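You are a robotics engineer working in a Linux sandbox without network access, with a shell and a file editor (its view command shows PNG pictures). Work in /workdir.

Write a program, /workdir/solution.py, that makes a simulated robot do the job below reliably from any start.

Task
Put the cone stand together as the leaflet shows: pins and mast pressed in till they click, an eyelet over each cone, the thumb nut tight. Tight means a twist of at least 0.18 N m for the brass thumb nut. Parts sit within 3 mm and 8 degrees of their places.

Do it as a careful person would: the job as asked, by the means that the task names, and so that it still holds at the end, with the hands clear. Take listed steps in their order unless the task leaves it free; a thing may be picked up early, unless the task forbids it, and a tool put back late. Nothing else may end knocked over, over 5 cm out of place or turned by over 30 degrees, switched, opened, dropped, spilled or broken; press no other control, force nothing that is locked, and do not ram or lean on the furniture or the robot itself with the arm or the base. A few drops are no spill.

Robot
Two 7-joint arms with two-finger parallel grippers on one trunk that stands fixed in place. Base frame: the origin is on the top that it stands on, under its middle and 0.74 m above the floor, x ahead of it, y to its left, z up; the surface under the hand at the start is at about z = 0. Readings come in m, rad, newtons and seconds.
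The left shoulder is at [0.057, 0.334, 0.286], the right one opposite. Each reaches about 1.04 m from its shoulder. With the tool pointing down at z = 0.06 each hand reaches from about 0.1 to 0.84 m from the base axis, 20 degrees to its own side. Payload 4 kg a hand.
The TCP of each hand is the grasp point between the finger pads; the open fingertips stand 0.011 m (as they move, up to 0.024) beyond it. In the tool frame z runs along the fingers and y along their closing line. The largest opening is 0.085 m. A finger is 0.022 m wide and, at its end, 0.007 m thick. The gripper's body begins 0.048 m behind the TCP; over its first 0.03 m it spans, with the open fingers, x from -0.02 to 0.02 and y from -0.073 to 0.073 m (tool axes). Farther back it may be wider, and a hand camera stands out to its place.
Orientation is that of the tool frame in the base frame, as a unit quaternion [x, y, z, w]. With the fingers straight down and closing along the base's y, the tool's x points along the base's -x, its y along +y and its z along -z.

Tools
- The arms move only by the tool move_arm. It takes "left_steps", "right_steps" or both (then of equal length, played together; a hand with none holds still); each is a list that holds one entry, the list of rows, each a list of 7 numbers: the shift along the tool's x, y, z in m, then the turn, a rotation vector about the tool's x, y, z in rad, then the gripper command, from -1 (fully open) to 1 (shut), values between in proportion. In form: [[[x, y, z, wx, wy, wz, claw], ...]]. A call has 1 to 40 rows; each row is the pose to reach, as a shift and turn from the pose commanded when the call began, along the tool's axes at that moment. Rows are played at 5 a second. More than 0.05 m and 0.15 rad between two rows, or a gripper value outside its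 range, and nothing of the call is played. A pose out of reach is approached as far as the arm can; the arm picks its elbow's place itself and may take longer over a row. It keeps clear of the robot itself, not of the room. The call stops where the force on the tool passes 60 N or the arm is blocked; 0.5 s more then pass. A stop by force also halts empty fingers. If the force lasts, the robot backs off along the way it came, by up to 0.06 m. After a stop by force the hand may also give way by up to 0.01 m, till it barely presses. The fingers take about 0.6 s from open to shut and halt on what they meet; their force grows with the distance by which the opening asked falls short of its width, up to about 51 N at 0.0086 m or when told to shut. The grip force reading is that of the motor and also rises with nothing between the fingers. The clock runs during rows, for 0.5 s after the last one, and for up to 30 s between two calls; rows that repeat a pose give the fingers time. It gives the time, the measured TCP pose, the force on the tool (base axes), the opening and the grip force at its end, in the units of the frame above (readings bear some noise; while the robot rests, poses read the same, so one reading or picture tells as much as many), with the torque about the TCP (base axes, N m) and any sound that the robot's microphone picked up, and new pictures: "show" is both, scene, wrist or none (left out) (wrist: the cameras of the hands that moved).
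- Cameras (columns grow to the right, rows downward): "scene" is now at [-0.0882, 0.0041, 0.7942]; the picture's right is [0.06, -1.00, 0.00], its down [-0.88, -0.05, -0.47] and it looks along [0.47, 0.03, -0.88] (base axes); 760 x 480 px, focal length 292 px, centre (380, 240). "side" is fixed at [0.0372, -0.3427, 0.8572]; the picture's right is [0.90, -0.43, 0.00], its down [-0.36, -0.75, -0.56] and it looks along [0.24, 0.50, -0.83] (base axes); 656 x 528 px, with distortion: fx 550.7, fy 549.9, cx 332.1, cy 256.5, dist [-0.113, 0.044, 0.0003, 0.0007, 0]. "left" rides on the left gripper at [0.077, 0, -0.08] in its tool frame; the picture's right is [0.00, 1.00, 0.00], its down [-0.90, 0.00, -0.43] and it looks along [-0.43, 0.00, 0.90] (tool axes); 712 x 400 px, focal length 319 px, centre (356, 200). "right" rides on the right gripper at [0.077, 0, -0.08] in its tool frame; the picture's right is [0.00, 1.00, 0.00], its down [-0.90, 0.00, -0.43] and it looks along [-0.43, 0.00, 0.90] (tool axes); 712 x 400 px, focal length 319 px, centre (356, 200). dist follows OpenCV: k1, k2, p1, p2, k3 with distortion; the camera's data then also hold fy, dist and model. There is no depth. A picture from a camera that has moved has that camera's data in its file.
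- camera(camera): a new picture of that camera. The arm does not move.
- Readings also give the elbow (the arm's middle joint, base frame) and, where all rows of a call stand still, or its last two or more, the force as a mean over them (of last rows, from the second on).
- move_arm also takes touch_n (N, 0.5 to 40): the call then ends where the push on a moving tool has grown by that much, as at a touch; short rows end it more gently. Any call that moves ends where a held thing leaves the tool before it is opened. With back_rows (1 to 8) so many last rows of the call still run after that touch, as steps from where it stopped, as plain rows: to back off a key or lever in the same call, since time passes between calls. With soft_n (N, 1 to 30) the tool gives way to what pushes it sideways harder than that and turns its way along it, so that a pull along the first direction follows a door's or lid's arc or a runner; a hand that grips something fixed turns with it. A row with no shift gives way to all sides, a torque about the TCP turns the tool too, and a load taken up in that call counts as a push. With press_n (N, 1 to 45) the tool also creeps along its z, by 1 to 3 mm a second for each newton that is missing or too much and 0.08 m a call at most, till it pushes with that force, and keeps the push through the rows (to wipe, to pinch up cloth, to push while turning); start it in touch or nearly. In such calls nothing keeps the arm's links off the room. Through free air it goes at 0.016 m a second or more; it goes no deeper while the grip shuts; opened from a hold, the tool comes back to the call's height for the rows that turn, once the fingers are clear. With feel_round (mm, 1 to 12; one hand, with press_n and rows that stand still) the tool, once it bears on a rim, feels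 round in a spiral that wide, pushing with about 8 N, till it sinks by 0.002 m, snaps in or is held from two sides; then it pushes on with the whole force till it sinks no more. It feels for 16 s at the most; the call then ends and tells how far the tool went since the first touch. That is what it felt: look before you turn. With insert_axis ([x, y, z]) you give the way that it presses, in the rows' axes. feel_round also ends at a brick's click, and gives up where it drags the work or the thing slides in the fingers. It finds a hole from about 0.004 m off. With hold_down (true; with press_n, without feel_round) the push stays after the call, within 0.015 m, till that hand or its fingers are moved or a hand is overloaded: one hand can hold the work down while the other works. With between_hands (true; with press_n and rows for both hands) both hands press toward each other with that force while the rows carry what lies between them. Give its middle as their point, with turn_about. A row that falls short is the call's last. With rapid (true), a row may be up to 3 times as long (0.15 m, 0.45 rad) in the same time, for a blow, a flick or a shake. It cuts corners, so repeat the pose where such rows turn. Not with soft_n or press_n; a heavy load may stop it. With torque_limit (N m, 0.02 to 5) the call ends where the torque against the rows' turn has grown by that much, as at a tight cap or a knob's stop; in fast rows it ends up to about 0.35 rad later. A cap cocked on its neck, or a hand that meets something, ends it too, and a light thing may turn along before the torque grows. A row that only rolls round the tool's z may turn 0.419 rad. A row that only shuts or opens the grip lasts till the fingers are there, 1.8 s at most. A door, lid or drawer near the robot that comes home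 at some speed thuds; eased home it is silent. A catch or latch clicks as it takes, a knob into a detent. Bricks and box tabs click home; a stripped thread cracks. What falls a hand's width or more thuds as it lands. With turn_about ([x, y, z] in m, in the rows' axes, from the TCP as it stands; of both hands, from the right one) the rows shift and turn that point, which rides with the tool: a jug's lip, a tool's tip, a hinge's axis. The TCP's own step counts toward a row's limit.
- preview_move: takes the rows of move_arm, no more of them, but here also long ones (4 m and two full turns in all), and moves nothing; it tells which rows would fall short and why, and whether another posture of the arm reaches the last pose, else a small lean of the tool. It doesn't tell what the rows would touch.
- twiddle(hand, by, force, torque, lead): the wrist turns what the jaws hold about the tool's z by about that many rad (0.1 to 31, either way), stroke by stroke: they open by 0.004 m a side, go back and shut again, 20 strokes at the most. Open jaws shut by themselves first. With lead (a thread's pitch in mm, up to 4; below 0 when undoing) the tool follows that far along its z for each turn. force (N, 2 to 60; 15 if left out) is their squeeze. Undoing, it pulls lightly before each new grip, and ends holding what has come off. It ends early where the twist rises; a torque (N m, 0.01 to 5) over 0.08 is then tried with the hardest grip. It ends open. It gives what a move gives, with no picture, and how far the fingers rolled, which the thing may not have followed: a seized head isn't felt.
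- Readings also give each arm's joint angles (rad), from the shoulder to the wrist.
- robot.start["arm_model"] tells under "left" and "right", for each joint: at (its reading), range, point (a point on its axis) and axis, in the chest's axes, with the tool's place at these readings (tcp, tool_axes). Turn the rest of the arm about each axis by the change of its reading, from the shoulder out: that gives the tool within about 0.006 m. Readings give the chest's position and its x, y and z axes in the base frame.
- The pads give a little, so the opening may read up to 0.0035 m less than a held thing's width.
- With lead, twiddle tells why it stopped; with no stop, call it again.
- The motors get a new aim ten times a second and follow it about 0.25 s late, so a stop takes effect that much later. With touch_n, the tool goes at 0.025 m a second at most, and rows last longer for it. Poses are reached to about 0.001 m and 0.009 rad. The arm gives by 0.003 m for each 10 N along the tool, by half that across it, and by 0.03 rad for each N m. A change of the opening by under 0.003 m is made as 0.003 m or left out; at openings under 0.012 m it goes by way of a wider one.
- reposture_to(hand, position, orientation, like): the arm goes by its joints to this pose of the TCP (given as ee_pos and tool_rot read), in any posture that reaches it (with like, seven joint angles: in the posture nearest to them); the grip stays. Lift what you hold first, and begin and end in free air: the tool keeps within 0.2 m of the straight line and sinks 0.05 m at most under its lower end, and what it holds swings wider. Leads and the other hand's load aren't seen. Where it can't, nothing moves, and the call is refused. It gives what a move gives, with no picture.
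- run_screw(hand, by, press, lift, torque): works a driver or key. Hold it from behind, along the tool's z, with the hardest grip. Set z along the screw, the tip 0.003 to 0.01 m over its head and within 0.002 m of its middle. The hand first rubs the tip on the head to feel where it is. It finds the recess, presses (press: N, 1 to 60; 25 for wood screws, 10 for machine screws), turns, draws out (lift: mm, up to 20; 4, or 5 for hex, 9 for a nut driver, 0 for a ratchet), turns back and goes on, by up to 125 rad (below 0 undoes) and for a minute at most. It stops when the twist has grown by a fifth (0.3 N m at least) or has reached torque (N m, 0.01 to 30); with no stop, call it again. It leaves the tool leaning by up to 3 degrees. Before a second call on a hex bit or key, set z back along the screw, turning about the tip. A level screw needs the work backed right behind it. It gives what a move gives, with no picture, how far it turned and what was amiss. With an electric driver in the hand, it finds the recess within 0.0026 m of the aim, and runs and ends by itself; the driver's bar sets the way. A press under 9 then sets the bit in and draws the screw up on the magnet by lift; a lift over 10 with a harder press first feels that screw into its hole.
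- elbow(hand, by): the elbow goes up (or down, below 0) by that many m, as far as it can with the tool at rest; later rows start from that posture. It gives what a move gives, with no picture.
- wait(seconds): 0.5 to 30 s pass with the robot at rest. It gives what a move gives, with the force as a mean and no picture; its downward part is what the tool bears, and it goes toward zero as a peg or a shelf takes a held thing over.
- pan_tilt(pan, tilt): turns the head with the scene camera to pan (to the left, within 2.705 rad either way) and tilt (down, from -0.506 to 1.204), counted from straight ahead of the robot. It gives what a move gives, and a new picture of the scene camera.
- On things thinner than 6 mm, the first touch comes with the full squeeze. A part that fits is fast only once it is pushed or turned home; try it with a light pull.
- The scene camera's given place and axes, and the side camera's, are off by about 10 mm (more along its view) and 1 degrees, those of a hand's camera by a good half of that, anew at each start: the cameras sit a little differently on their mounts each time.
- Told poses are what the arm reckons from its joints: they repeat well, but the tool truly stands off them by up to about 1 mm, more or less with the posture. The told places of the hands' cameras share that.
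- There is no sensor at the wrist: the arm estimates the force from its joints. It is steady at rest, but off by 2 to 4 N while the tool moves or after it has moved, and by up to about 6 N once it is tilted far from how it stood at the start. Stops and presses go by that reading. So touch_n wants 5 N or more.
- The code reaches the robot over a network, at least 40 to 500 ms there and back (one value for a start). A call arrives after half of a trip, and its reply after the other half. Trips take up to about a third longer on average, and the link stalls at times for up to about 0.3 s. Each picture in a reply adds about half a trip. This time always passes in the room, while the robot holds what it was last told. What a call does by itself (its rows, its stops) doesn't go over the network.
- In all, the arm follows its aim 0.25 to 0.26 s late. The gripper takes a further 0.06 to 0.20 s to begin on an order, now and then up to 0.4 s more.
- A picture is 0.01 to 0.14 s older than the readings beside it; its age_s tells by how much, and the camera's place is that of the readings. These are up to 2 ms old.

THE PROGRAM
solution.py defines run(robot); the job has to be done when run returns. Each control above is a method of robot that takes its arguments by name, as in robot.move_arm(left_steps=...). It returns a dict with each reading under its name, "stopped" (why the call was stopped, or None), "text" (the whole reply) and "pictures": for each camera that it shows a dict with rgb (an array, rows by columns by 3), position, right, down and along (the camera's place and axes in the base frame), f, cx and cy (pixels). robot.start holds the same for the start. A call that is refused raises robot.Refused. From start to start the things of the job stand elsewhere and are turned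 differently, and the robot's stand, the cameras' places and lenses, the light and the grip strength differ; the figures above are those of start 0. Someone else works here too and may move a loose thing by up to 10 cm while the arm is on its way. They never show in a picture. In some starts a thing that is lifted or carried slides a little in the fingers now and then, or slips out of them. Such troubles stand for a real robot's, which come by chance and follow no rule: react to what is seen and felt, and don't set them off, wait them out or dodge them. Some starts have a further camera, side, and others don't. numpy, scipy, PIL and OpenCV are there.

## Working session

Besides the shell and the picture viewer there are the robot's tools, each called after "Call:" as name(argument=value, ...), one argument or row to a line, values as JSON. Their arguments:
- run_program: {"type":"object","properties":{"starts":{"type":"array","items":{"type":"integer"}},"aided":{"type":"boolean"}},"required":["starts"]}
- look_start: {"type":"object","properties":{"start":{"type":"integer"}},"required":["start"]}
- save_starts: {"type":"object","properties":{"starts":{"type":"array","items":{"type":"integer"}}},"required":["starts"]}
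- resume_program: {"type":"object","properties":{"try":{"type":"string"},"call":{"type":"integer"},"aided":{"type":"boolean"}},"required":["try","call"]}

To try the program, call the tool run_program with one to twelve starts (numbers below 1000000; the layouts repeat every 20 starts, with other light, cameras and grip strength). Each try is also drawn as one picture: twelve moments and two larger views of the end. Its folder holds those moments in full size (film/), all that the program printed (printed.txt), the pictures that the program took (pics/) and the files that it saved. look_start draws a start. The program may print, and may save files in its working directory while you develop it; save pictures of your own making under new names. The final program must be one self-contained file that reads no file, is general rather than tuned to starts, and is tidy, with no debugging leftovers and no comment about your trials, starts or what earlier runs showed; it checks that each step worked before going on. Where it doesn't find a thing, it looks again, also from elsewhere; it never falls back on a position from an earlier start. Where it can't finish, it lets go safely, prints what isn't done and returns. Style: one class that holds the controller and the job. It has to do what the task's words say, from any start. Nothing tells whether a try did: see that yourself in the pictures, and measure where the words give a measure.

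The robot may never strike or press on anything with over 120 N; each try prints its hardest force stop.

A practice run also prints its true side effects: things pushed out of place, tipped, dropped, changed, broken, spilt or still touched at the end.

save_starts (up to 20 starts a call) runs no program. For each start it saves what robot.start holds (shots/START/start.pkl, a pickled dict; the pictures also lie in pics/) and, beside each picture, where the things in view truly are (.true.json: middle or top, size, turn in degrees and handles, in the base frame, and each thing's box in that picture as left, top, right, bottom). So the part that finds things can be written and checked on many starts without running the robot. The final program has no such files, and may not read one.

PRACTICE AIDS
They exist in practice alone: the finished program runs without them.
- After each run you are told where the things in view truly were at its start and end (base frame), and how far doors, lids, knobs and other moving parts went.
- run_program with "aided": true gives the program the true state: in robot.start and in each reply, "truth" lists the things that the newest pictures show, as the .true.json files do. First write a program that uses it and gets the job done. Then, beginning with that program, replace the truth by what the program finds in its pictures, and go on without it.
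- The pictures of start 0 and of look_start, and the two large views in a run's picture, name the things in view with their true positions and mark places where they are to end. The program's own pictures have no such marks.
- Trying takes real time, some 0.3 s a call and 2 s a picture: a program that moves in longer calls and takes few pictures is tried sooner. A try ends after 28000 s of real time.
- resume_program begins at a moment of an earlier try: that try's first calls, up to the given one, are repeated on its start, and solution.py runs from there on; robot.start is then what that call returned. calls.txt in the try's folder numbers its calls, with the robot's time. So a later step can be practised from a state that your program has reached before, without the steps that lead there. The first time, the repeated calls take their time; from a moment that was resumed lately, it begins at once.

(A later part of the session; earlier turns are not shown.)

```bash
cd /workdir && cat dev/c_arm.py dev/d_sight.py
```

```text
# ---------------------------------------------------------------- the arms and the room that they take

HANDS = ("left", "right")
FULL_OPENING, FINGER_ROOM = 0.085, 0.007
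UPPER_ARM, FOREARM, WRIST = 0.421, 0.314, 0.309
TOOL_DOWN = np.diag([-1.0, 1.0, -1.0, 1.0])
YAWS = np.arange(12) * np.pi / 6
SWIVELS = np.array([0, 0.4, -0.4, 0.8, -0.8, 1.2, -1.2])
LINK_BALLS, INNER_BALLS = 21, 10
# Spots on the pads that may bear on a part (x, back from the tips), the surest first.
PAD_SPOTS = np.array([(0, 10), (0, 7), (4, 6), (-4, 6), (0, 3.5), (4, 3), (-4, 3), (7.5, 3), (-7.5, 3)]) * MM
# Where an idle hand may wait, from its shoulder. The right one has the room's corner beside it.
RESTING_PLACES = {"left": [(x, y) for x in (0.02, 0.12, 0.22, 0.3) for y in (0.02, 0.14, 0.25)],
                  "right": [(x, y) for x in (0.15, 0.22, 0.3) for y in (-0.12, -0.04, 0.04, 0.12)]}


def other_hand(hand):
    return HANDS[hand == "left"]


def clicked(reply):
    heard = [line for line in reply["text"].splitlines() if line.startswith("heard")]
    return any(sound in line for line in heard for sound in ("snap", "click"))


def make_arm(start, hand):
    model, chest, tool = start["arm_model"][hand], np.eye(4), np.eye(4)
    chest[:3, :3], chest[:3, 3] = np.transpose(start["chest axes"]), start["chest position"]
    tool[:3, :3] = Rotation.from_matrix(np.transpose(model["tool_axes"])).as_matrix()
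    tool[:3, 3] = model["tcp"]
    return Rec(at=np.array(model["at"]), limits=np.array(model["range"]), tool=chest @ tool,
               points=carry(chest, [*model["point"], model["tcp"]]),
               axes=unit(np.array(model["axis"]) @ chest[:3, :3].T))


def unfold(arm, joints):
    """For postures (n, 7): the joints' points and axes, and the tool's poses."""
    turn = np.tile(np.eye(3), (len(joints), 1, 1))
    points, axes = [np.tile(arm.points[0], (len(joints), 1))], []
    for i, axis in enumerate(arm.axes):
        axes.append(turn @ axis)
        turn = turn @ Rotation.from_rotvec(axis * (joints[:, i:i + 1] - arm.at[i])).as_matrix()
        points.append(points[-1] + turn @ (arm.points[i + 1] - arm.points[i]))
    tools = np.tile(np.eye(4), (len(joints), 1, 1))
    tools[:, :3, :3], tools[:, :3, 3] = turn @ arm.tool[:3, :3], points[-1]
    return np.stack(points[:7], 1), np.stack(axes, 1), tools


def plain_postures(arm, goals):
    """Rough postures for these tool poses, with the elbow straight above the arm's line."""
    wrist = goals[:, :3, 3] - WRIST * goals[:, :3, 2] - arm.points[1]
    joints = np.zeros((len(goals), 7))
    joints[:, 0] = arm.axes[0, 2] * np.arctan2(wrist[:, 1], wrist[:, 0])
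    joints[:, 3] = bend = np.arccos(np.clip(
        (norm(wrist) ** 2 - UPPER_ARM ** 2 - FOREARM ** 2) / (2 * UPPER_ARM * FOREARM), -0.9, 0.98))
    joints[:, 1] = (np.arctan2(norm(wrist[:, :2]), wrist[:, 2])
                    - np.arctan2(FOREARM * np.sin(bend), UPPER_ARM + FOREARM * np.cos(bend)))
    _, axes, tools = unfold(arm, joints)
    pitching = np.cross(axes[:, 5], tools[:, :3, 2])
    ahead, down, aside = [(goals[:, :3, 2] * axis).sum(1) for axis in (tools[:, :3, 2], pitching, np.cross(axes[:, 4], pitching))]
    way = np.where(np.abs(np.arctan2(aside, down)) < 2.0, 1, -1)
    joints[:, 4], joints[:, 5] = np.arctan2(way * aside, way * down), np.arctan2(way * np.hypot(down, aside), ahead)
    _, axes, tools = unfold(arm, joints)
    now, wanted = tools[:, :3, 0], goals[:, :3, 0]
    joints[:, 6] = np.arctan2((np.cross(now, wanted) * axes[:, 6]).sum(1), (now * wanted).sum(1))
    return joints


def solve(arm, goals, swivel, guess=None):
    """Postures for these tool poses with the third joint at `swivel`, and which of them can be had."""
    joints = plain_postures(arm, goals) if guess is None else np.tile(guess, (len(goals), 1))
    free = [0, 1, 3, 4, 5, 6]
    for _ in range(16):
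        joints[:, 2] += np.clip(swivel - joints[:, 2], -0.15, 0.15)
        points, axes, tools = unfold(arm, joints)
        turn = Rotation.from_matrix(goals[:, :3, :3] @ tools[:, :3, :3].swapaxes(1, 2)).as_rotvec()
        error = np.c_[goals[:, :3, 3] - tools[:, :3, 3], 0.2 * turn]
        slope = np.concatenate([np.cross(axes, tools[:, None, :3, 3] - points), 0.2 * axes], 2)[:, free]
        step = np.linalg.solve(slope @ slope.swapaxes(1, 2) + 1e-4 * np.eye(6), slope @ error[..., None])
        joints[:, free] += np.clip(step[..., 0], -0.4, 0.4)
    joints = wrap(joints)
    spare = np.array([0.05, 0.05, 0.05, 0.025, 0.05, 0.05, 0.15]) if guess is None else 0
    within = (joints > arm.limits[:, 0] + spare) & (joints < arm.limits[:, 1] - spare)
    return joints, within.all(1) & (norm(error) < MM)


def tip_depth(opening):
    """How far the fingertips stand beyond the TCP."""
    return np.sqrt(0.0571 ** 2 - (opening / 2 - 0.005) ** 2) - 0.0323


def balls(low, high, radius):
    """Spheres (x, y, z, radius) that fill a box given in mm."""
    axes = [np.linspace(a + radius, b - radius, 1 + int(np.ceil((b - a - 2 * radius) / (1.3 * radius) - 0.01)))
            for a, b in zip(low, high)]
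    return np.stack(np.meshgrid(*axes, [radius]), -1).reshape(-1, 4) * MM


def hand_balls(opening):
    half, tip = opening / MM / 2, tip_depth(opening) / MM
    finger = np.vstack([[(x * MM, (half + y) * MM, tip * MM, 0) for x in (-11, 11) for y in (0, 7)],
                        balls((-12, half, tip - 16), (12, half + 8, tip), 4), balls((-12, half, tip - 40), (12, half + 13, tip - 10), 6.5),
                        balls((-19, half, tip - 66), (19, half + 35, tip - 34), 16)])
    return np.vstack([finger, finger * [1, -1, 1, 1],
                      balls((-20, -66 - half / 5, -105), (20, 66 + half / 5, -48), 20),
                      balls((-40, -40, -180), (40, 40, -70), 40),
                      balls((35, -48, -152), (80, 48, -114), 19),
                      balls((38, -20, -113), (109, 20, -73), 20),
                      balls((-57, -16, -116), (-37, 16, -74), 10)])


def carried_balls(tools, spheres):
    """Spheres that ride on the tool, at each of its poses: (n, m, 4)."""
    places = spheres[:, :3] @ tools[:, :3, :3].swapaxes(1, 2) + tools[:, None, :3, 3]
    return np.concatenate([places, np.tile(spheres[:, 3:], (len(tools), 1, 1))], 2)


def arm_balls(arm, joints, riders):
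    """Spheres round the links, from the foot out, and those that ride on the tool: (n, m, 4)."""
    points, _, tools = unfold(arm, joints)
    line = [points[:, 0] * [1, 1, 0.2], points[:, 1], points[:, 3], points[:, 5], points[:, 6]]
    links = np.stack([a + t * (b - a) for a, b, count in zip(line, line[1:], (4, 8, 6, 3))
                      for t in np.arange(count) / count], 1)
    radii = np.r_[[0.052] * 4, [0.062] * 2, [0.052] * 5, [0.062] * 3, [0.05] * 6, 0.046]
    return np.concatenate([np.concatenate([links, np.tile(radii[:, None], (len(joints), 1, 1))], 2), carried_balls(tools, riders)], 1)


def low_points(places):
    """Each of these places on the table as a set of one sphere, just over it and without size."""
    return np.c_[places + 8 * MM * UP, np.zeros(len(places))][:, None]


def gap_to_table(spheres):
    """The least gap under each set of spheres (n, m, 4); the bulky ones keep some more."""
    return (spheres[..., 2] - spheres[..., 3] - 6 * MM * (spheres[..., 3] > 8 * MM)).min(1)


def gap_to_body(spheres, body, pose, enough=0.08):
    """The least gap between each set of spheres (n, m, 4) and a body."""
    local, radii = carry(inverse(pose), spheres[..., :3]), spheres[..., 3]
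    gap = np.full(radii.shape, enough)
    near = norm(local - body.middle) - body.radius - radii < enough
    for solid in body.solids:
        outside = (local[near] @ solid.planes[:, :3].T - solid.planes[:, 3]).max(1, initial=-np.inf)
        gap[near] = np.minimum(gap[near], outside - radii[near])
    return gap.min(1)


def gap_between(first, second):
    """The least gap between sets of spheres (n, m, 4) and (n or 1, k, 4)."""
    first, second = np.float32(first), np.float32(second)
    a, b = first[..., :3], second[..., :3]
    squares = (a * a).sum(2)[:, :, None] + (b * b).sum(2)[:, None] - 2 * a @ b.swapaxes(1, 2)
    return (np.sqrt(np.maximum(squares, 0)) - first[:, :, None, 3] - second[:, None, :, 3]).min((1, 2))


def fitting_grip(part, tilt):
    """The tool's pose in the frame of a part that it is to fit, tilted about its closing line."""
    return pinch((0, part.tips + 11 * MM * abs(np.sin(tilt)), part.width), tilt, (0, 0))


def pinch(hold, tilt, spot):
    """The tool's pose in a part's frame, with that spot of the pads (x, back from the tips) on a hold."""
    return frame((hold[0], 0, hold[1]), (0, tilt, 0)) @ TOOL_DOWN @ frame((-spot[0], 0, spot[1] - tip_depth(hold[2])))


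def slant(load):
    """How far a part with this pose in the tool's frame is tilted against the fingers."""
    return np.pi - lean(load)


def turns_of(pose, sides):
    return [pose @ upright((0, 0, 0), 2 * np.pi * i / sides) for i in range(sides)]


# ---------------------------------------------------------------- pictures

# Ranges of brightness, redness and yellowness, as logarithms against the green table nearby.
COLOURS = {"table": ((-0.6, 0.25), (-0.05, 0.04), (-0.045, 0.045)), "paper": ((-0.3, 1.2), (0.03, 0.25), (-0.15, 0.1)),
           "white": ((-0.05, 1.2), (0.02, 0.22), (-0.2, 0.04)), "pale": ((-0.15, 1.2), (0.02, 0.35), (-0.2, 0.2)),
           "dark": ((-2.0, -0.12), (-0.06, 0.2), (-0.3, -0.04)), "wood": ((-1.0, 0.5), (0.18, 0.55), (0.08, 0.48)),
           "red": ((-2.0, 0.3), (0.6, 2.0), (-0.35, 0.2)), "gold": ((-1.8, 1.0), (0.12, 0.6), (0.35, 2.5)),
           "steel": ((-0.2, 1.4), (-0.04, 0.2), (-0.3, -0.035)), "glint": ((0.4, 2.0), (0.0, 0.4), (0.03, 2.5))}


def against_table(rgb):
    """Each pixel's brightness, redness and yellowness, less those of the table round it."""
    red, green, blue = cv2.split(np.log(cv2.GaussianBlur(rgb, (0, 0), 0.7) + 8))
    tone = cv2.merge([0.3 * red + 0.5 * green + 0.2 * blue, red - green, green - blue])
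    small = cv2.resize(tone, None, fx=0.125, fy=0.125, interpolation=cv2.INTER_AREA)
    greenness = 0.6 * small[..., 2] - small[..., 1]
    plain = (small[..., 0] > np.percentile(small[..., 0], 75) - 0.9) & (small[..., 2] < np.median(small[..., 2]) + 0.25)
    table = np.median(small[plain & (np.abs(greenness - np.percentile(greenness[plain], 85)) < 0.03)], 0)
    overall = table
    for spread in (10, 5):
        weight = np.clip(1.5 - 0.6 * norm((small - table) / np.float32([0.45, 0.04, 0.045])), 0, 1)
        weight *= np.abs(greenness - 0.6 * overall[2] + overall[1]) < 0.07
        table = ((cv2.GaussianBlur(small * weight[..., None], (0, 0), spread) + 0.02 * table)
                 / (cv2.GaussianBlur(weight, (0, 0), spread)[..., None] + 0.02))
    return tone - cv2.resize(table, tone.shape[1::-1])


def make_view(picture):
    """A picture with its camera. `free` is 1 where nothing of the robot stands before the scene, `weight` where edges count fully."""
    rgb = np.float32(picture["rgb"])
    told = np.eye(4)
    told[:3, :3] = Rotation.from_matrix(np.column_stack([picture[axis] for axis in ("right", "down", "along")])).as_matrix()
    told[:3, 3] = picture["position"]
    relative, likeness = against_table(rgb), {}
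    for colour, ranges in COLOURS.items():
        low, high = np.float32(ranges).T
        inside = np.minimum(relative - low, high - relative) / np.float32([0.2, 0.05, 0.05])
        likeness[colour] = np.clip(inside + 0.5, 0, 1).prod(2)
    likeness["brass"] = np.maximum(likeness["gold"], likeness["glint"])
    tone = cv2.GaussianBlur(rgb, (0, 0), 0.6) @ np.float32([[0.3, 1.2, 0], [0.5, -1.2, 0.7], [0.2, 0, -0.7]])
    ones = np.ones(rgb.shape[:2], np.float32)
    return Rec(tone=tone, likeness=likeness, told=told, pose=told, f=picture["f"], size=np.array(rgb.shape[1::-1]),
               centre=np.array([picture["cx"], picture["cy"]]) - 0.5, free=ones, weight=ones)


def project(view, points):
    local = (np.asarray(points) - view.pose[:3, 3]) @ view.pose[:3, :3]
    return view.centre + view.f * local[..., :2] / np.maximum(local[..., 2:], 1e-3)


def sample(image, pixels, outside=0.0):
    spots = np.asarray(pixels, np.float32).clip(-1000, 3000)
    rows = np.resize(spots, (-(-spots.size // 2048), 1024, 2))
    out = cv2.remap(image, rows, None, cv2.INTER_LINEAR, borderMode=cv2.BORDER_CONSTANT, borderValue=outside)
    return out.reshape((-1,) + image.shape[2:])[:spots.size // 2].reshape(spots.shape[:-1] + image.shape[2:])


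def screened(view, solids, margin):
    """The view with these convex sets of points, and so many pixels round them, no longer free."""
    free = view.free.copy()
    for points in solids:
        points = points[(points - view.pose[:3, 3]) @ view.pose[:3, 2] > 0.01]
        if len(points) > 2:
            hull = cv2.convexHull(project(view, points).round().astype(np.int32))
            cv2.fillConvexPoly(free, hull, 0)
            cv2.polylines(free, [hull], True, 0, 2 * margin)
    return changed(view, free=free)


def finger_solids(opening):
    """The corners of the fingers' pads and links, in the tool's frame."""
    outlines = ((12, [(0, 0), (8, 0), (0, -38), (12, -38)]), (17, [(4, -20), (13, -18), (42, -52), (42, -75), (2, -75)]))
    return [np.array([(x * MM, side * (opening / 2 + y * MM), tip_depth(opening) + z * MM) for x in (-wide, wide) for y, z in outline])
            for wide, outline in outlines for side in (1, -1)]


def ball_solids(spheres):
    return list(spheres[:, None, :3] + spheres[:, None, 3:] * unit(np.indices((3, 3, 3)).reshape(3, -1).T - 1.0))


# ---------------------------------------------------------------- finding a body by its colours

def marks_at(body, pose):
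    return body.lying if abs(pose[2, 2]) < 0.5 and body.lying else body.marks


def colour_scores(views, body, poses):
    """How well the body's marks agree with the pictures at each of these poses, from 0 to 1."""
    scores = np.ones((len(views), len(poses)))
    for group in marks_at(body, poses[0]):
        points = group.points @ poses[:, :3, :3].swapaxes(1, 2) + poses[:, None, :3, 3]
        for view, row in zip(views, scores):
            pixels = project(view, points)
            agrees, free = sample(view.likeness[group.colour], pixels), sample(view.free, pixels)
            agrees = free * agrees + 0.4 * (1 - free) if group.shown else 1 - free * agrees - 0.15 * (1 - free)
            row *= agrees.mean(1) ** (1 if group.shown else 2)
    return scores.mean(0)


def best_poses(views, body, rest, yaws, places, count):
    """Of the body in this rest pose, at these yaws and places, the poses that its marks favour, well apart."""
    first = marks_at(body, rest)[0]
    middle, signs = first.points.mean(0), 0
    for view in views:
        size = 2 * int(0.4 * norm(first.points - middle).max() * view.f / max(view.pose[2, 3], 0.1)) + 3
        nearby = cv2.blur(view.likeness[first.colour] * view.free, (size, size))
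        signs += sample(nearby, project(view, places + carry(rest, middle) * UP)) > 0.1
    places = places[signs > 0.4 * len(views)]
    if len(places) == 0:
        return []
    poses = np.repeat([frame(turn=(0, 0, yaw)) @ shifted(rest, carry(rest, middle) * [-1, -1, 0]) for yaw in yaws], len(places), 0)
    poses[:, :3, 3] += np.tile(places, (len(yaws), 1))
    scores = np.concatenate([colour_scores(views, body, some) for some in np.array_split(poses, 1 + len(poses) // 20000)])
    centres, best = poses[:, :3, :3] @ middle + poses[:, :3, 3], []
    while len(best) < count and scores.max() > 0.06:
        i = scores.argmax()
        best.append(poses[i])
        scores[(norm(centres - centres[i]) < 0.6 * body.radius) & (norm(poses[:, :3, 2] - poses[i, :3, 2]) < 0.7)] = 0
    return best


# ---------------------------------------------------------------- measuring a body by its edges

def match_edges(view, body, pose, reach):
    """For each of the body's edge samples that is in sight, the picture's edge within `reach` pixels across it."""
    eye, edges = carry(inverse(pose), view.pose[:3, 3]), body.main_edges if reach > 3 else body.edges
    first, second = [((eye - edges[:, :3]) * edges[:, i:i + 3]).sum(1) > 0 for i in (6, 9)]
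    edges = edges[np.where(edges[:, 13] > 0, first | second, first != second)]
    edges = edges[~hidden(edges[:, :3], eye, body)]
    pixels = project(view, carry(pose, edges[:, :3]))
    seen = (sample(view.free, pixels) > 0.99) & (np.abs(pixels - view.size / 2) < view.size / 2 - reach - 4).all(1)
    share, edges, pixels = seen.mean(), edges[seen], pixels[seen]
    if len(edges) < 6:
        return None
    along = unit(project(view, carry(pose, edges[:, :3] + 0.2 * MM * edges[:, 3:6])) - pixels)
    across = along[:, ::-1] * [1, -1]
    steps = np.arange(-reach - 1.5, reach + 1.6, 0.5)
    line = pixels[:, None] + steps[:, None] * across[:, None]
    profile = sum(sample(view.tone, line + side * along[:, None]) for side in (-1, 0, 1)) / 3
    slope = norm(profile[:, 4:] - profile[:, :-4])
    before, here, after, steps = slope[:, :-2], slope[:, 1:-1], slope[:, 2:], steps[3:-3]
    contrast = sample(view.weight, line[:, 3:-3]) * here / (12 + np.maximum(profile[:, 5:-1, 0], profile[:, 1:-5, 0]))
    peaks = (here >= before) & (here > after)
    rows, best = np.arange(len(edges)), (peaks * np.sqrt(contrast) * np.exp(-0.5 * (steps / reach) ** 2)).argmax(1)
    a, b, c = before[rows, best], here[rows, best], after[rows, best]
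    offset = steps[best] + np.clip(0.25 * (a - c) / np.minimum(a - 2 * b + c, -1e-6), -0.25, 0.25)
    strength = peaks[rows, best] * np.clip((contrast[rows, best] - 0.03) / 0.09, 0, 1)
    return Rec(points=edges[:, :3], across=across, offset=offset, strength=strength, trust=edges[:, 12], share=share)


def played_down(view, body, pose):
    """The view, in which the body's main edges count for little."""
    weight, match = view.weight.copy(), match_edges(view, changed(body, edges=body.main_edges), pose, 1.5)
    if match is not None:
        pixels = project(view, carry(pose, match.points)) + (match.offset * match.strength)[:, None] * match.across
        strokes = pixels[:, None] + match.across[:, None, ::-1] * [(-2, 2), (2, -2)]
        cv2.polylines(weight, np.int32(np.round(4 * strokes)), False, 0.04, 2, shift=2)
    return changed(view, weight=weight)


def fit_edges(views, body, pose, doubt, mount_doubt, reaches):
    """Shifts and turns the body, and the camera on its mount, till the body's edges lie on the pictures'.

    The doubts tell how far each may be off: along and about the base's axes, and the camera's own.
    Gives the pose, the mount's change, the share of edges in sight and the share of these that match.
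    """
    scale, change, start = np.r_[doubt, mount_doubt], np.zeros(12), pose
    result = Rec(pose=pose, mount=np.eye(4), share=0.0, support=0.0)
    for reach in reaches:
        normal, pull, matched, wanted, shares = np.eye(12), -change, 0.0, 1e-9, [0.0]
        for view in views:
            view = changed(view, pose=view.pose @ result.mount)
            match = match_edges(view, body, result.pose, reach)
            if match is not None:
                points = carry(result.pose, match.points)
                local = (points - view.pose[:3, 3]) @ view.pose[:3, :3]
                by_local = view.f / local[:, 2:] * np.c_[match.across, -(match.across * local[:, :2]).sum(1) / local[:, 2]]
                by_point = by_local @ view.pose[:3, :3].T
                slope = scale * np.c_[by_point, np.cross(points - result.pose[:3, 3], by_point), -by_local, np.cross(by_local, local)]
                weight = match.trust * match.strength / (1 + (match.offset / max(0.5, reach / 3)) ** 2)
                noise = 0.5 + (reach / 3) ** 2
                normal += slope.T @ (slope * weight[:, None]) / noise
                pull = pull + slope.T @ (weight * match.offset) / noise
                matched += (match.trust * match.strength * np.exp(-0.5 * (match.offset / 0.9) ** 2)).sum()
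                wanted += match.trust.sum()
                shares.append(match.share)
        change = change + np.linalg.solve(normal, pull)
        step = scale * change
        pose = frame(turn=step[3:6]) @ start
        pose[:3, 3] = start[:3, 3] + step[:3]
        result = Rec(pose=pose, mount=frame(step[6:9], step[9:]), share=max(shares), support=matched / wanted)
    return result


def fit_on_table(view, body, guess, slack):
    """Fits a body that rests on the table, from a guess that is about `slack` off, and scores the fit."""
    reach, fits = np.clip(view.f * slack / norm(guess[:3, 3] - view.pose[:3, 3]), 2.5, 14), []
    for x, y in ((0, 0), (1, 1), (-1, -1), (1, -1), (-1, 1)):
        fit = fit_edges([view], body, shifted(guess, (x * slack, y * slack, 0)), [0.01, 0.01, 0, 0, 0, 0.15], view.doubt,
                        [reach, reach, reach / 2 + 2, 3.5, 3, 2, 1.5, 1.5])
        fit.view = changed(view, pose=view.pose @ fit.mount)
        fit.colour = colour_scores([fit.view], body, fit.pose[None])[0]
        fits.append(changed(fit, score=fit.support * fit.colour))
        if fit.support > 0.6 or fits[0].colour < 0.2:
            break
    return max(fits, key=lambda fit: fit.support * fit.colour ** 0.3)


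def fit_anyhow(views, body, guess, slack):
    """Fits a body to several pictures: in the guessed rest pose, and tipped or raised if that suits them better."""
    reach = np.clip(views[0].f * slack / norm(guess[:3, 3] - views[0].pose[:3, 3]), 2.5, 12)
    fits = []
    for rise, tip, merit in ((0, 0, 0.04), (0.01, 0.2, 0))[:len(views)]:
        fit = fit_edges(views, body, guess, [0.01, 0.01, rise, tip, tip, 0.3], views[0].doubt,
                        [reach, reach, reach, reach / 2 + 2, reach / 2 + 1, 3.5, 3, 2, 1.5])
        fit.view = views[0]
        fit.colour = colour_scores([changed(view, pose=view.pose @ fit.mount) for view in views], body, fit.pose[None])[0]
        fit.score = (fit.support + merit) * fit.colour ** 0.3
        fits.append(fit)
    return max(fits, key=lambda fit: fit.score)
```

```bash
cd /workdir && cat dev/e_motion.py dev/f_see.py
```

```text
class ConeStandJob:
    """Drives the robot and puts the cone stand together.

    `things` holds where each thing is: its pose on a carrier (the base, the block or a hand) or,
    without one, in the robot's base frame. A step that goes wrong raises RuntimeError.
    """

    def __init__(self, robot):
        self.robot = robot
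        self.state = dict(robot.start)
        self.arms = {hand: make_arm(robot.start, hand) for hand in HANDS}
        self.claw = {hand: -1.0 for hand in HANDS}
        self.aims = {}
        self.mounts = {}
        self.things = {name: Rec(on=None, pose=None, lost=True) for name in SOUGHT}
        self.things.update({name: Rec(on="block", pose=pose, lost=False) for name, pose in IN_BLOCK.items()})
        self.head_error = None
        self.table_end = 1.0
        self.fallen = set()
        self.decoys = []
        self.shunned = []
        self.doubts = set()
        self.busy = None

    # ------------------------------------------------------------ the robot's controls

    def call(self, control, **arguments):
        try:
            reply = getattr(self.robot, control)(**arguments)
        except self.robot.Refused as refusal:
            raise RuntimeError(f"{control} was refused: {refusal}") from refusal
        self.state.update(reply)
        return reply

    def tool(self, hand):
        return frame(self.state[hand + "_ee_pos"], Rotation.from_quat(self.state[hand + "_tool_rot"]).as_rotvec())

    def joints(self, hand):
        return np.array(self.state[hand + "_joint angles"])

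    def play(self, hand, rows, **options):
        steps = [[[float(value) for value in (*row, self.claw[hand])] for row in rows]]
        return self.call("move_arm", **{hand + "_steps": steps}, **options)

    def set_fingers(self, hand, opening):
        claw = float(np.clip(1 - 2 * opening / FULL_OPENING, -1, 1))
        if claw != self.claw[hand]:
            self.claw[hand] = claw
            self.play(hand, np.zeros((2, 6)))

    def glide(self, hand, goal, step=0.02, **options):
        """Moves the tool straight to a pose. Rows count from the last aim, where that is known."""
        change = inverse(self.aims.pop(hand, self.tool(hand))) @ goal
        way = np.r_[change[:3, 3], turn_of(change)]
        count = int(np.clip(np.ceil(max(norm(way[:3]) / step, norm(way[3:]) / 0.08)), 1, 39))
        reply = self.play(hand, np.minimum(np.arange(1, count + 2) / count, 1)[:, None] * way, **options)
        if not reply["stopped"] and distance(self.tool(hand), goal) < 1.5 * MM:
            self.aims[hand] = goal
        self.check_load(hand)
        return reply

    def reach(self, hand, goal):
        """Moves straight through free air, and makes sure that the tool got there."""
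        for _ in range(3):
            if hand in self.aims and distance(self.aims[hand], goal) < 0.2 * MM:
                return
            if self.glide(hand, goal)["stopped"]:
                break
        if distance(self.tool(hand), goal) > 3 * MM:
            self.shunned.append((hand, goal))
            raise RuntimeError(f"the {hand} hand fell short of its aim")

    def lower(self, hand, goal):
        """Goes down to a pose slowly, and stops at a touch."""
        before = self.state[hand + "_contact_force"][2]
        for _ in range(3):
            reply = self.glide(hand, goal, 4 * MM, touch_n=10)
            if not reply["stopped"] or reply[hand + "_contact_force"][2] > before + 5:
                return

    def rise(self, hand, height):
        self.glide(hand, shifted(self.tool(hand), height * UP), 0.01)

    def press(self, hand, force, rows=np.zeros((8, 6)), **options):
        """Pushes straight down with that force; tells whether a click was heard."""
        self.aims.pop(hand, None)
        down = [float(value) for value in -self.tool(hand)[2, :3]]
        reply = self.play(hand, rows, press_n=force, insert_axis=down, **options)
        self.check_load(hand)
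        return clicked(reply)

    # ------------------------------------------------------------ where things are

    def place_of(self, name):
        if name in HANDS:
            return self.tool(name)
        thing = self.things[name]
        return thing.pose if thing.on is None else self.place_of(thing.on) @ thing.pose

    def middle_of(self, name):
        return carry(self.place_of(name), PARTS[name].body.middle)

    def seat_of(self, name):
        return self.place_of("base") @ STEPS[name].seat

    def begun(self, name):
        """Whether the part is so far in or on its counterpart that it stays there."""
        place, seat = self.place_of(name), self.seat_of(name)
        return norm((place - seat)[:2, 3]) < 3 * MM and lean(place) < 0.15 and seat[2, 3] - 0.01 < place[2, 3] < STEPS[name].inside

    def riders(self, carrier):
        return [name for name, thing in self.things.items() if thing.on == carrier]

    def standing(self, without=()):
        """The body and pose of each thing whose place is known and that no hand holds."""
        return [(PARTS[name].body, self.place_of(name)) for name, thing in self.things.items()
                if name not in without and thing.on not in HANDS and not self.things[thing.on or name].lost]

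    def walls(self):
        """The wall behind the leaflet, and the room beyond the table's right end."""
        leaflet = self.things["leaflet"]
        return [] if leaflet.lost else [(WALL, leaflet.pose), (SIDE_WALL, leaflet.pose @ frame((self.table_end, 0, 0)))]

    def obstacles(self, without=()):
        return [(HEAD_POST, np.eye(4)), *self.walls(), *self.standing(("leaflet", *without))]

    def lose(self, name):
        """From now on the part may lie anywhere and any way up."""
        self.things[name] = Rec(on=None, pose=self.place_of(name), lost=True)
        self.fallen.add(name)

    def check_load(self, hand):
        for name in self.riders(hand):
            if self.state[hand + "_width"] < 0.6 * self.things[name].width:
                self.lose(name)
                raise RuntimeError(f"the {name} slipped out of the fingers")

    def tool_balls(self, hand, opening=None):
        """Spheres round a hand and what it holds, in the tool's frame."""
        spheres = [hand_balls(self.state[hand + "_width"] if opening is None else opening)]
        for name in self.riders(hand):
            points = carry(self.things[name].pose, PARTS[name].body.edges[::8, :3])
            spheres.append(np.c_[points, np.full(len(points), 2 * MM)])
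        return np.vstack(spheres)

    def gaps(self, hand, joints, riders, without=()):
        """For postures (n, 7), the gap to each thing in the room, to the robot and to the table."""
        spheres = arm_balls(self.arms[hand], joints, riders)
        other = other_hand(hand)
        if other in without:
            idle = arm_balls(self.arms[other], np.zeros((1, 7)), riders)[:, :INNER_BALLS + 3]
        else:
            idle = arm_balls(self.arms[other], self.joints(other)[None], self.tool_balls(other))
        return np.column_stack([*[gap_to_body(spheres, *body) for body in self.obstacles(without)],
                                gap_between(spheres, idle) - 0.01,
                                gap_between(spheres[:, LINK_BALLS:], spheres[:, :INNER_BALLS]),
                                gap_to_table(spheres[:, INNER_BALLS:])])

    # ------------------------------------------------------------ choosing postures and ways

    def stance(self, hand, poses, riders, without=(), lifts=(0,), costs=0.0):
        """Of these tool poses, the one that leaves most room on the way straight down to it, and the cost of each."""
        arm, count = self.arms[hand], (len(SWIVELS), len(poses), len(lifts))
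        goals = np.array([shifted(pose, lift * UP) for pose in poses for lift in lifts] * len(SWIVELS))
        joints, possible = solve(arm, goals, np.repeat(SWIVELS, len(poses) * len(lifts)))
        joints, usable = joints.reshape(*count, 7), possible.reshape(count).all(2)
        usable &= np.ptp(joints, axis=2).max(2) < 1.5
        usable &= [not any(h == hand and distance(pose, bad) < 0.03 + max(lifts) and distance(pose, bad, level=True) < 0.03
                           for h, bad in self.shunned) for pose in poses]
        if not usable.any():
            return Rec(cost=np.inf, each=np.full(len(poses), np.inf))
        gaps = self.gaps(hand, joints[usable].reshape(-1, 7), riders, without)
        gaps = gaps.reshape(usable.sum(), len(lifts), -1).min(1)
        cost = np.full(count[:2], np.inf)
        cost[usable] = np.where(gaps.min(1) > MM, 3 * (np.clip(1 - gaps / 0.03, 0, 1) ** 2).sum(1), np.inf)
        cost += (costs + 0.5 * np.abs(SWIVELS)[:, None] + 0.08 * np.abs(joints[:, :, 0] - self.joints(hand)).max(2)
                 + np.clip(np.abs(joints[:, :, 0, 6]) - 2.3, 0, 1) + 3 * np.clip(-0.2 - joints[..., 1].min(2), 0, 1)
                 + 4 * np.clip(1.0 - joints[..., 3].min(2), 0, 1) + 6 * np.clip(0.35 - np.abs(joints[..., 5]).min(2), 0, 1))
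        swivel, best = np.unravel_index(cost.argmin(), cost.shape)
        return Rec(cost=cost.min(), each=cost.min(0), hand=hand, index=best, pose=poses[best], swivel=SWIVELS[swivel],
                   joints=joints[swivel, best])

    def room_on_way(self, hand, first, last):
        """The least gap on each of these ways by the joints."""
        ways = first[:, None] + np.linspace(0, 1, 20)[:, None] * (last - first)[:, None]
        return self.gaps(hand, ways.reshape(-1, 7), self.tool_balls(hand)).reshape(len(ways), -1).min(1)

    def route(self, hand, goal, swivel):
        """A free way to a pose, as low as is safe: how far to rise first, and the postures to pass."""
        arm, now, lifts = self.arms[hand], self.joints(hand), np.array([0, 0.03, 0.06, 0.1, 0.14, 0.19])
        first, can_rise = solve(arm, np.array([shifted(self.tool(hand), lift * UP) for lift in lifts]), now[2], now)
        last, can_end = solve(arm, np.array([shifted(goal, lift * UP) for lift in lifts]), swivel)
        first[0], can_rise[0] = now, True
        up, down = np.nonzero(can_rise[:, None] & can_end)
        if len(up) == 0:
            return None
        room = self.room_on_way(hand, first[up], last[down])
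        best = np.argmin(lifts[up] + lifts[down] + 30 * np.clip(0.035 - room, 0, 1))
        way = Rec(rise=lifts[up[best]], drop=lifts[down[best]], postures=[last[down[best]]], room=room[best])
        if way.room < 0.025:
            ends = [np.flatnonzero(possible) for possible in (can_rise, can_end)]
            up, down = [end[np.argmax(np.minimum(self.gaps(hand, joints[end], self.tool_balls(hand)).min(1), 0.04))]
                        for end, joints in zip(ends, (first, last))]
            detours = (first[up] + last[down]) / 2 + np.array(
                [(swing, pitch, 0, bend, 0, -pitch - bend, roll * (last[down, 6] - first[up, 6]))
                 for swing in (0, 0.35, -0.35, 0.7, -0.7) for pitch, bend in ((0, 0), (-0.2, 0), (-0.3, 0.3), (0.15, -0.5))
                 for roll in (0, 0.5, -0.5)])
            detours = detours[(np.abs(detours) < arm.limits[:, 1] - 0.05).all(1) & (detours[:, 1] > -0.35)]
            if len(detours):
                room = np.minimum(self.room_on_way(hand, first[up] + 0 * detours, detours),
                                  self.room_on_way(hand, detours, last[down] + 0 * detours))
                best = np.argmax(np.minimum(room, 0.035))
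                if room[best] > way.room + 5 * MM:
                    way = Rec(rise=lifts[up], drop=lifts[down], postures=[detours[best], last[down]], room=room[best])
        return way if way.room > 4 * MM else None

    def travel(self, hand, goal, swivel, opening=None):
        """Goes to a pose: straight up, across by the joints, and straight down. Fingers narrow before, and widen after."""
        if opening is not None and opening < self.state[hand + "_width"]:
            self.set_fingers(hand, opening)
        way = self.route(hand, goal, swivel)
        if way is None:
            self.shunned.append((hand, goal))
            raise RuntimeError(f"the {hand} hand has no free way")
        if way.rise:
            self.reach(hand, shifted(self.tool(hand), way.rise * UP))
        for posture in way.postures:
            before = self.joints(hand)
            if not self.take_posture(hand, posture):
                self.shunned.append((hand, goal))
                self.take_posture(hand, before)
                raise RuntimeError(f"the {hand} arm didn't get through")
        self.reach(hand, goal)
        if opening is not None:
            self.set_fingers(hand, opening)

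    def take_posture(self, hand, posture):
        pose = unfold(self.arms[hand], posture[None])[2][0]
        self.aims.pop(hand, None)
        try:
            reply = self.call("reposture_to", hand=hand, position=pose[:3, 3].tolist(), like=posture.tolist(),
                              orientation=Rotation.from_matrix(pose[:3, :3]).as_quat().tolist())
        except RuntimeError:
            return False
        if distance(self.tool(hand), pose) < 1.5 * MM:
            self.aims[hand] = pose
        self.check_load(hand)
        return not reply["stopped"]

    def make_room(self, hand, postures):
        """Takes the other arm out of the way of these postures, and of the way to them."""
        other, now, self.busy = other_hand(hand), self.joints(hand), hand
        ways = np.vstack([np.linspace(now, posture, 5) for posture in postures])
        needed = arm_balls(self.arms[hand], ways, hand_balls(FULL_OPENING)[::3]).reshape(1, -1, 4)
        arm, riders = self.arms[other], self.tool_balls(other)
        if gap_between(arm_balls(arm, self.joints(other)[None], riders)[:, INNER_BALLS:], needed)[0] > 0.09:
            return
        shoulder = arm.points[0]
        poses = np.array([upright((shoulder[0] + x, shoulder[1] + y, z), yaw) @ TOOL_DOWN
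                          for x, y in RESTING_PLACES[other] for z in (0.34, 0.42) for yaw in np.arange(6) * np.pi / 3])
        room = gap_between(arm_balls(arm, solve(arm, poses, 0)[0], riders)[:, INNER_BALLS:], needed)
        rest = self.stance(other, poses, riders, costs=20 * np.clip(0.16 - room, 0, 1))
        if rest.cost < np.inf and distance(rest.pose, self.tool(other)) > 0.02:
            self.travel(other, rest.pose, rest.swivel)

    # ------------------------------------------------------------ seeing

    def view_of(self, camera, picture):
        """A picture, screened where the robot itself stands in it."""
        view = make_view(picture)
        view.camera, view.pose = camera, view.told @ self.mounts.get(camera, np.eye(4))
        view.doubt = np.repeat([0.3 * MM, 0.001] if camera in self.mounts else [8 * MM, 0.015], 3)
        solids = [solid.corners for solid in HEAD_POST.solids[:3]]
        for hand in HANDS:
            opening = self.state[hand + "_width"]
            spheres = arm_balls(self.arms[hand], self.joints(hand)[None], hand_balls(opening))[0]
            solids += ball_solids(spheres[:LINK_BALLS - 3] if hand == camera else spheres)
            solids += [carry(self.tool(hand), corners) for corners in finger_solids(opening)]
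        view = screened(view, solids, 1 if camera in self.mounts else 4 if camera == "scene" else 10)
        if camera == "scene" and self.head_error is not None:
            view.pose = shifted(view.pose, self.head_error)
        return view

    def look(self, camera):
        return self.view_of(camera, self.call("camera", camera=camera)["pictures"][camera])

    def body_of(self, name):
        """A thing with all that rides on it. The pins in the block tell which way round it lies."""
        riders = [moved(PARTS[rider].body, self.things[rider].pose) for rider in self.riders(name)]
        body = joined(PARTS[name].body, riders)
        if name == "block":
            body.marks = body.marks + [group for rider in riders if len(rider.marks) > 1 for group in rider.marks[:1]]
        return body

    def past_loads(self, view):
        """The view, screened where the hands hold something."""
        return screened(view, [carry(self.place_of(name), solid.corners) for hand in HANDS for name in self.riders(hand)
                               for solid in PARTS[name].body.solids], 3)

    def open_places(self, name, step, around, radius, bodies, shun_decoys):
        """Places on the table, near a point, that none of these bodies takes up."""
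        places = np.stack(np.meshgrid(np.arange(-0.15, 0.8, step), np.arange(-0.85, 0.7, step), [0]), -1).reshape(-1, 3)
        places = places[norm(places[:, :2] - around[:2]) < radius]
        for place in [place for decoy, place in self.decoys if decoy == name and shun_decoys]:
            places = places[norm(places[:, :2] - place[:2]) > 0.02]
        for body, pose in bodies:
            places = places[gap_to_body(low_points(places), body, pose) > 2 * MM]
        return places

    def locate(self, name, view, radius):
        """The best fit of a thing in the picture, within `radius` of where it was last; None without a good one."""
        part, thing, body, view = PARTS[name], self.things[name], self.body_of(name), self.past_loads(view)
        fits = []
        if not thing.lost:
            fit = fit_on_table(view, body, thing.pose, (5 if view.camera in self.mounts else 9) * MM)
            if fit.support > 0.55 and fit.colour > 0.15 and fit.share > 0.12:
                if fit.support > 0.7:
                    return fit
                fits.append(changed(fit, score=fit.score + 0.1))
        last = next((pose for pose in (thing.pose, self.things["base"].pose) if pose is not None), frame((0.25, 0, 0)))
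        if name not in self.fallen:
            step = np.clip(body.radius / 14, 4 * MM, 0.014)
            span = np.pi / 2 if thing.pose is not None else np.pi / part.sides
            yaws = [0] if part.sides == ROUND else heading(last) + np.arange(-span, span, 1.3 * step / body.radius)
            others = self.standing((name, *self.riders(name))) + self.walls()[:name != "leaflet"]
            places = self.open_places(name, step, last[:3, 3], radius, others, view.camera == "scene")
            for guess in best_poses([view], body, np.eye(4), yaws, places, 4):
                fit = fit_on_table(view, body, guess, 1.5 * step)
                if fit.support > 0.55 and fit.score > 0.33 and fit.share > 0.3:
                    fits.append(fit)
        return max(fits, key=lambda fit: fit.score - 0.6 * norm(fit.pose[:2, 3] - last[:2, 3]), default=None)

    def locate_fallen(self, name, views, radius):
        """The best fit in these pictures of a part that may lie any way up, on the table, the base or the block."""
        part, last = STEPS[name], self.middle_of(name)
        hiding = [carry(pose, solid.corners) for body, pose in self.standing((name, "base", "block", "leaflet")) for solid in body.solids]
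        views = [screened(view, hiding, 2) for view in views]
        step = np.clip(part.body.radius / 14, 4 * MM, 6 * MM)
        floors = [self.open_places(name, step, last, radius, self.walls()[:1], len(views) == 1)]
        for carrier, heights in FLOORS.items():
            over = gap_to_body(low_points(floors[0]), PARTS[carrier].body, self.place_of(carrier)) < 5 * MM
            floors += [floors[0][over] + height * MM * UP for height in heights[:len(views)]]
        guesses, fits = [] if self.things[name].lost else [self.place_of(name)], []
        for degrees in part.leans:
            sides = part.sides if degrees % 180 == 0 else 1
            yaws = [0] if sides == ROUND else np.arange(0, 2 * np.pi / sides, min(1.3 * step / part.body.radius, 0.4))
            guesses += best_poses(views, part.body, resting(part.body, degrees), yaws, np.vstack(floors), 7)
        for guess in guesses:
            edges = part.body.edges[(part.body.edges[:, 2] > 0) | (lean(guess) > 0.1)]
            fit = fit_anyhow(views, changed(part.body, edges=edges, main_edges=edges), guess, 1.5 * step)
            fit.score -= 0.3 * norm(carry(fit.pose, part.body.middle)[:2] - last[:2])
            if fit.share > 0.3 and carry(fit.pose, part.body.corners)[:, 2].min() > -4 * MM:
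                fits.append(fit)
        return max(fits, key=lambda fit: fit.score, default=Rec(score=0.0))

    def sight(self, name, view, radius):
        """Keeps a thing's place if it shows near the last one. The first that a hand sees tells how far off the head's camera is."""
        thing, fit = self.things[name], self.locate(name, view, radius)
        if fit is None:
            return None
        if view.camera in HANDS and self.head_error is None and not thing.lost and name != "leaflet":
            self.head_error = fit.pose[:3, 3] - thing.pose[:3, 3]
            for other in self.things.values():
                if other.on is None and not other.lost:
                    other.pose = shifted(other.pose, self.head_error)
        self.things[name] = Rec(on=None, pose=fit.pose, lost=False, seen_by=view.camera)
        return fit

    def spot(self, name, view):
        """Measures a thing, or its carrier, that a hand's picture should show; gives the fit, or None if it doesn't show."""
        name = self.things[name].on or name
        thing, fit = self.things[name], self.sight(name, view, 0.16)
        if fit is None and name not in self.fallen:
            thing.lost = True
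            if thing.seen_by == "scene":
                self.decoys.append((name, thing.pose[:3, 3]))
        self.refresh(view, name)
        return fit

    def refresh(self, view, but=None):
        """Measures anew whatever stands in plain view of a hand."""
        for name, thing in self.things.items():
            if name != but and thing.on is None and not thing.lost:
                pixels = project(view, carry(thing.pose, PARTS[name].body.edges[:, :3]))
                if sample(view.free, pixels).mean() > (0.2 if name == "leaflet" else 0.7):
                    self.sight(name, view, 0.05 if name == "leaflet" else 0.13)

    def measure_table(self, view):
        """Finds how far the table is seen to reach on the leaflet's right; it reaches past the right arm."""
        along = np.arange(0.25, 1.0, 0.01)
        points = np.stack(np.meshgrid(along, np.arange(-0.4, 0.05, 0.01), [0], indexing="ij"), -1)[:, :, 0]
        pixels = project(view, carry(self.place_of("leaflet"), points))
        seen = (sample(view.likeness["table"] * view.free, pixels) > 0.5).sum(1) > 5
        arm = arm_balls(self.arms["right"], self.joints("right")[None], hand_balls(0))[0]
        self.table_end = along[seen].max(initial=carry(inverse(self.place_of("leaflet")), arm[:, :3])[:, 0].max() + 0.12)

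    def adjust_mount(self, hand, fits):
        """Finds the seat of the hand's camera that makes these fits of the base agree."""
        seen = [project(fit.view, carry(fit.pose, BASE.corners)) for fit in fits]

        def guess(values):
            return ([changed(fit.view, pose=fit.view.told @ frame(values[:3], values[3:6])) for fit in fits],
                    fits[-1].pose @ upright((*values[6:8], 0), values[8]))

        def errors(values):
            views, base = guess(values)
            misses = [project(view, carry(base, BASE.corners)) - pixels for view, pixels in zip(views, seen)]
            return np.r_[np.ravel(misses) / 8, values[:6] / views[0].doubt]

        views, base = guess(least_squares(errors, np.zeros(9)).x)
        fit = fit_edges(views, self.body_of("base"), base, [0.01, 0.01, 0, 0, 0, 0.1], views[0].doubt, [5, 3.5, 3, 2, 1.5, 1.5])
        if fit.support < 0.55:
            raise RuntimeError(f"the {hand} hand's views of the base don't agree")
        self.mounts[hand] = inverse(views[0].told) @ views[0].pose @ fit.mount
        self.things["base"].pose = fit.pose

    def measure_load(self, name, view):
        """Measures how the part sits in the fingers, where it may have slid or swung; tells whether it shows."""
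        thing = self.things[name]
        tool, pads = self.tool(thing.on), frame((0, 0, tip_depth(thing.width) - 0.01))
        view = changed(played_down(view, self.body_of("base"), self.place_of("base")), pose=inverse(tool) @ view.pose)
        body, fits = moved(PARTS[name].body, thing.pose), []
        trials = [(0, 0.4 * MM, 0.005, 0.05), (0, 3 * MM, 0.05, 0.0), (0.05, 3 * MM, 0.05, -0.03), (-0.05, 3 * MM, 0.05, -0.03)]
        for swing, shift, turn, merit in trials + [(swing, 3 * MM, 0.1, -0.08) for swing in (0.2, -0.2, 0.45, -0.45, 0.7, -0.7)]:
            if swing and max(fit.score for fit in fits) > 0.72:
                break
            for slide in np.arange(-4, 29, 4) * MM:
                guess = shifted(pads @ frame(turn=(0, swing, 0)) @ inverse(pads), -slide * tool[2, :3])
                fit = fit_edges([view], body, guess, [shift, 0.3 * MM, 2 * MM, 0.004, turn, 0.004], view.doubt, [9, 7, 5, 3, 2, 1.5, 1.5])
                fits.append(changed(fit, score=fit.support + merit - 3 * norm(fit.pose[:3, 3])))
        best = max(fits, key=lambda fit: fit.score)
        if best.support > 0.45:
            thing.pose = best.pose @ thing.pose
        self.last = best
        return best.support > 0.45

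    def measure_seated(self, name, view):
        """The fit of a part on its way into its place on the base, at the height where it shows best."""
        part, seat = STEPS[name], self.seat_of(name)
        socket = [changed(moved(BASE, inverse(part.seat)), edges=BASE.edges[:0])] if name == "mast" else []
        fits = [fit_edges([view], joined(part.body, socket), shifted(seat, rise * UP), [0.5 * MM, 0.5 * MM, 3 * MM, 0.01, 0.01, 0.05],
                          view.doubt, [6, 4, 3, 2, 1.5, 1.5]) for rise in np.arange(0, 21, 4) * MM]
        best = max(fits, key=lambda fit: fit.support - 3 * fit.pose[2, 3])
        return changed(best, support=best.support * min(colour_scores([view], part.body, best.pose[None])[0] / 0.3, 1))
```

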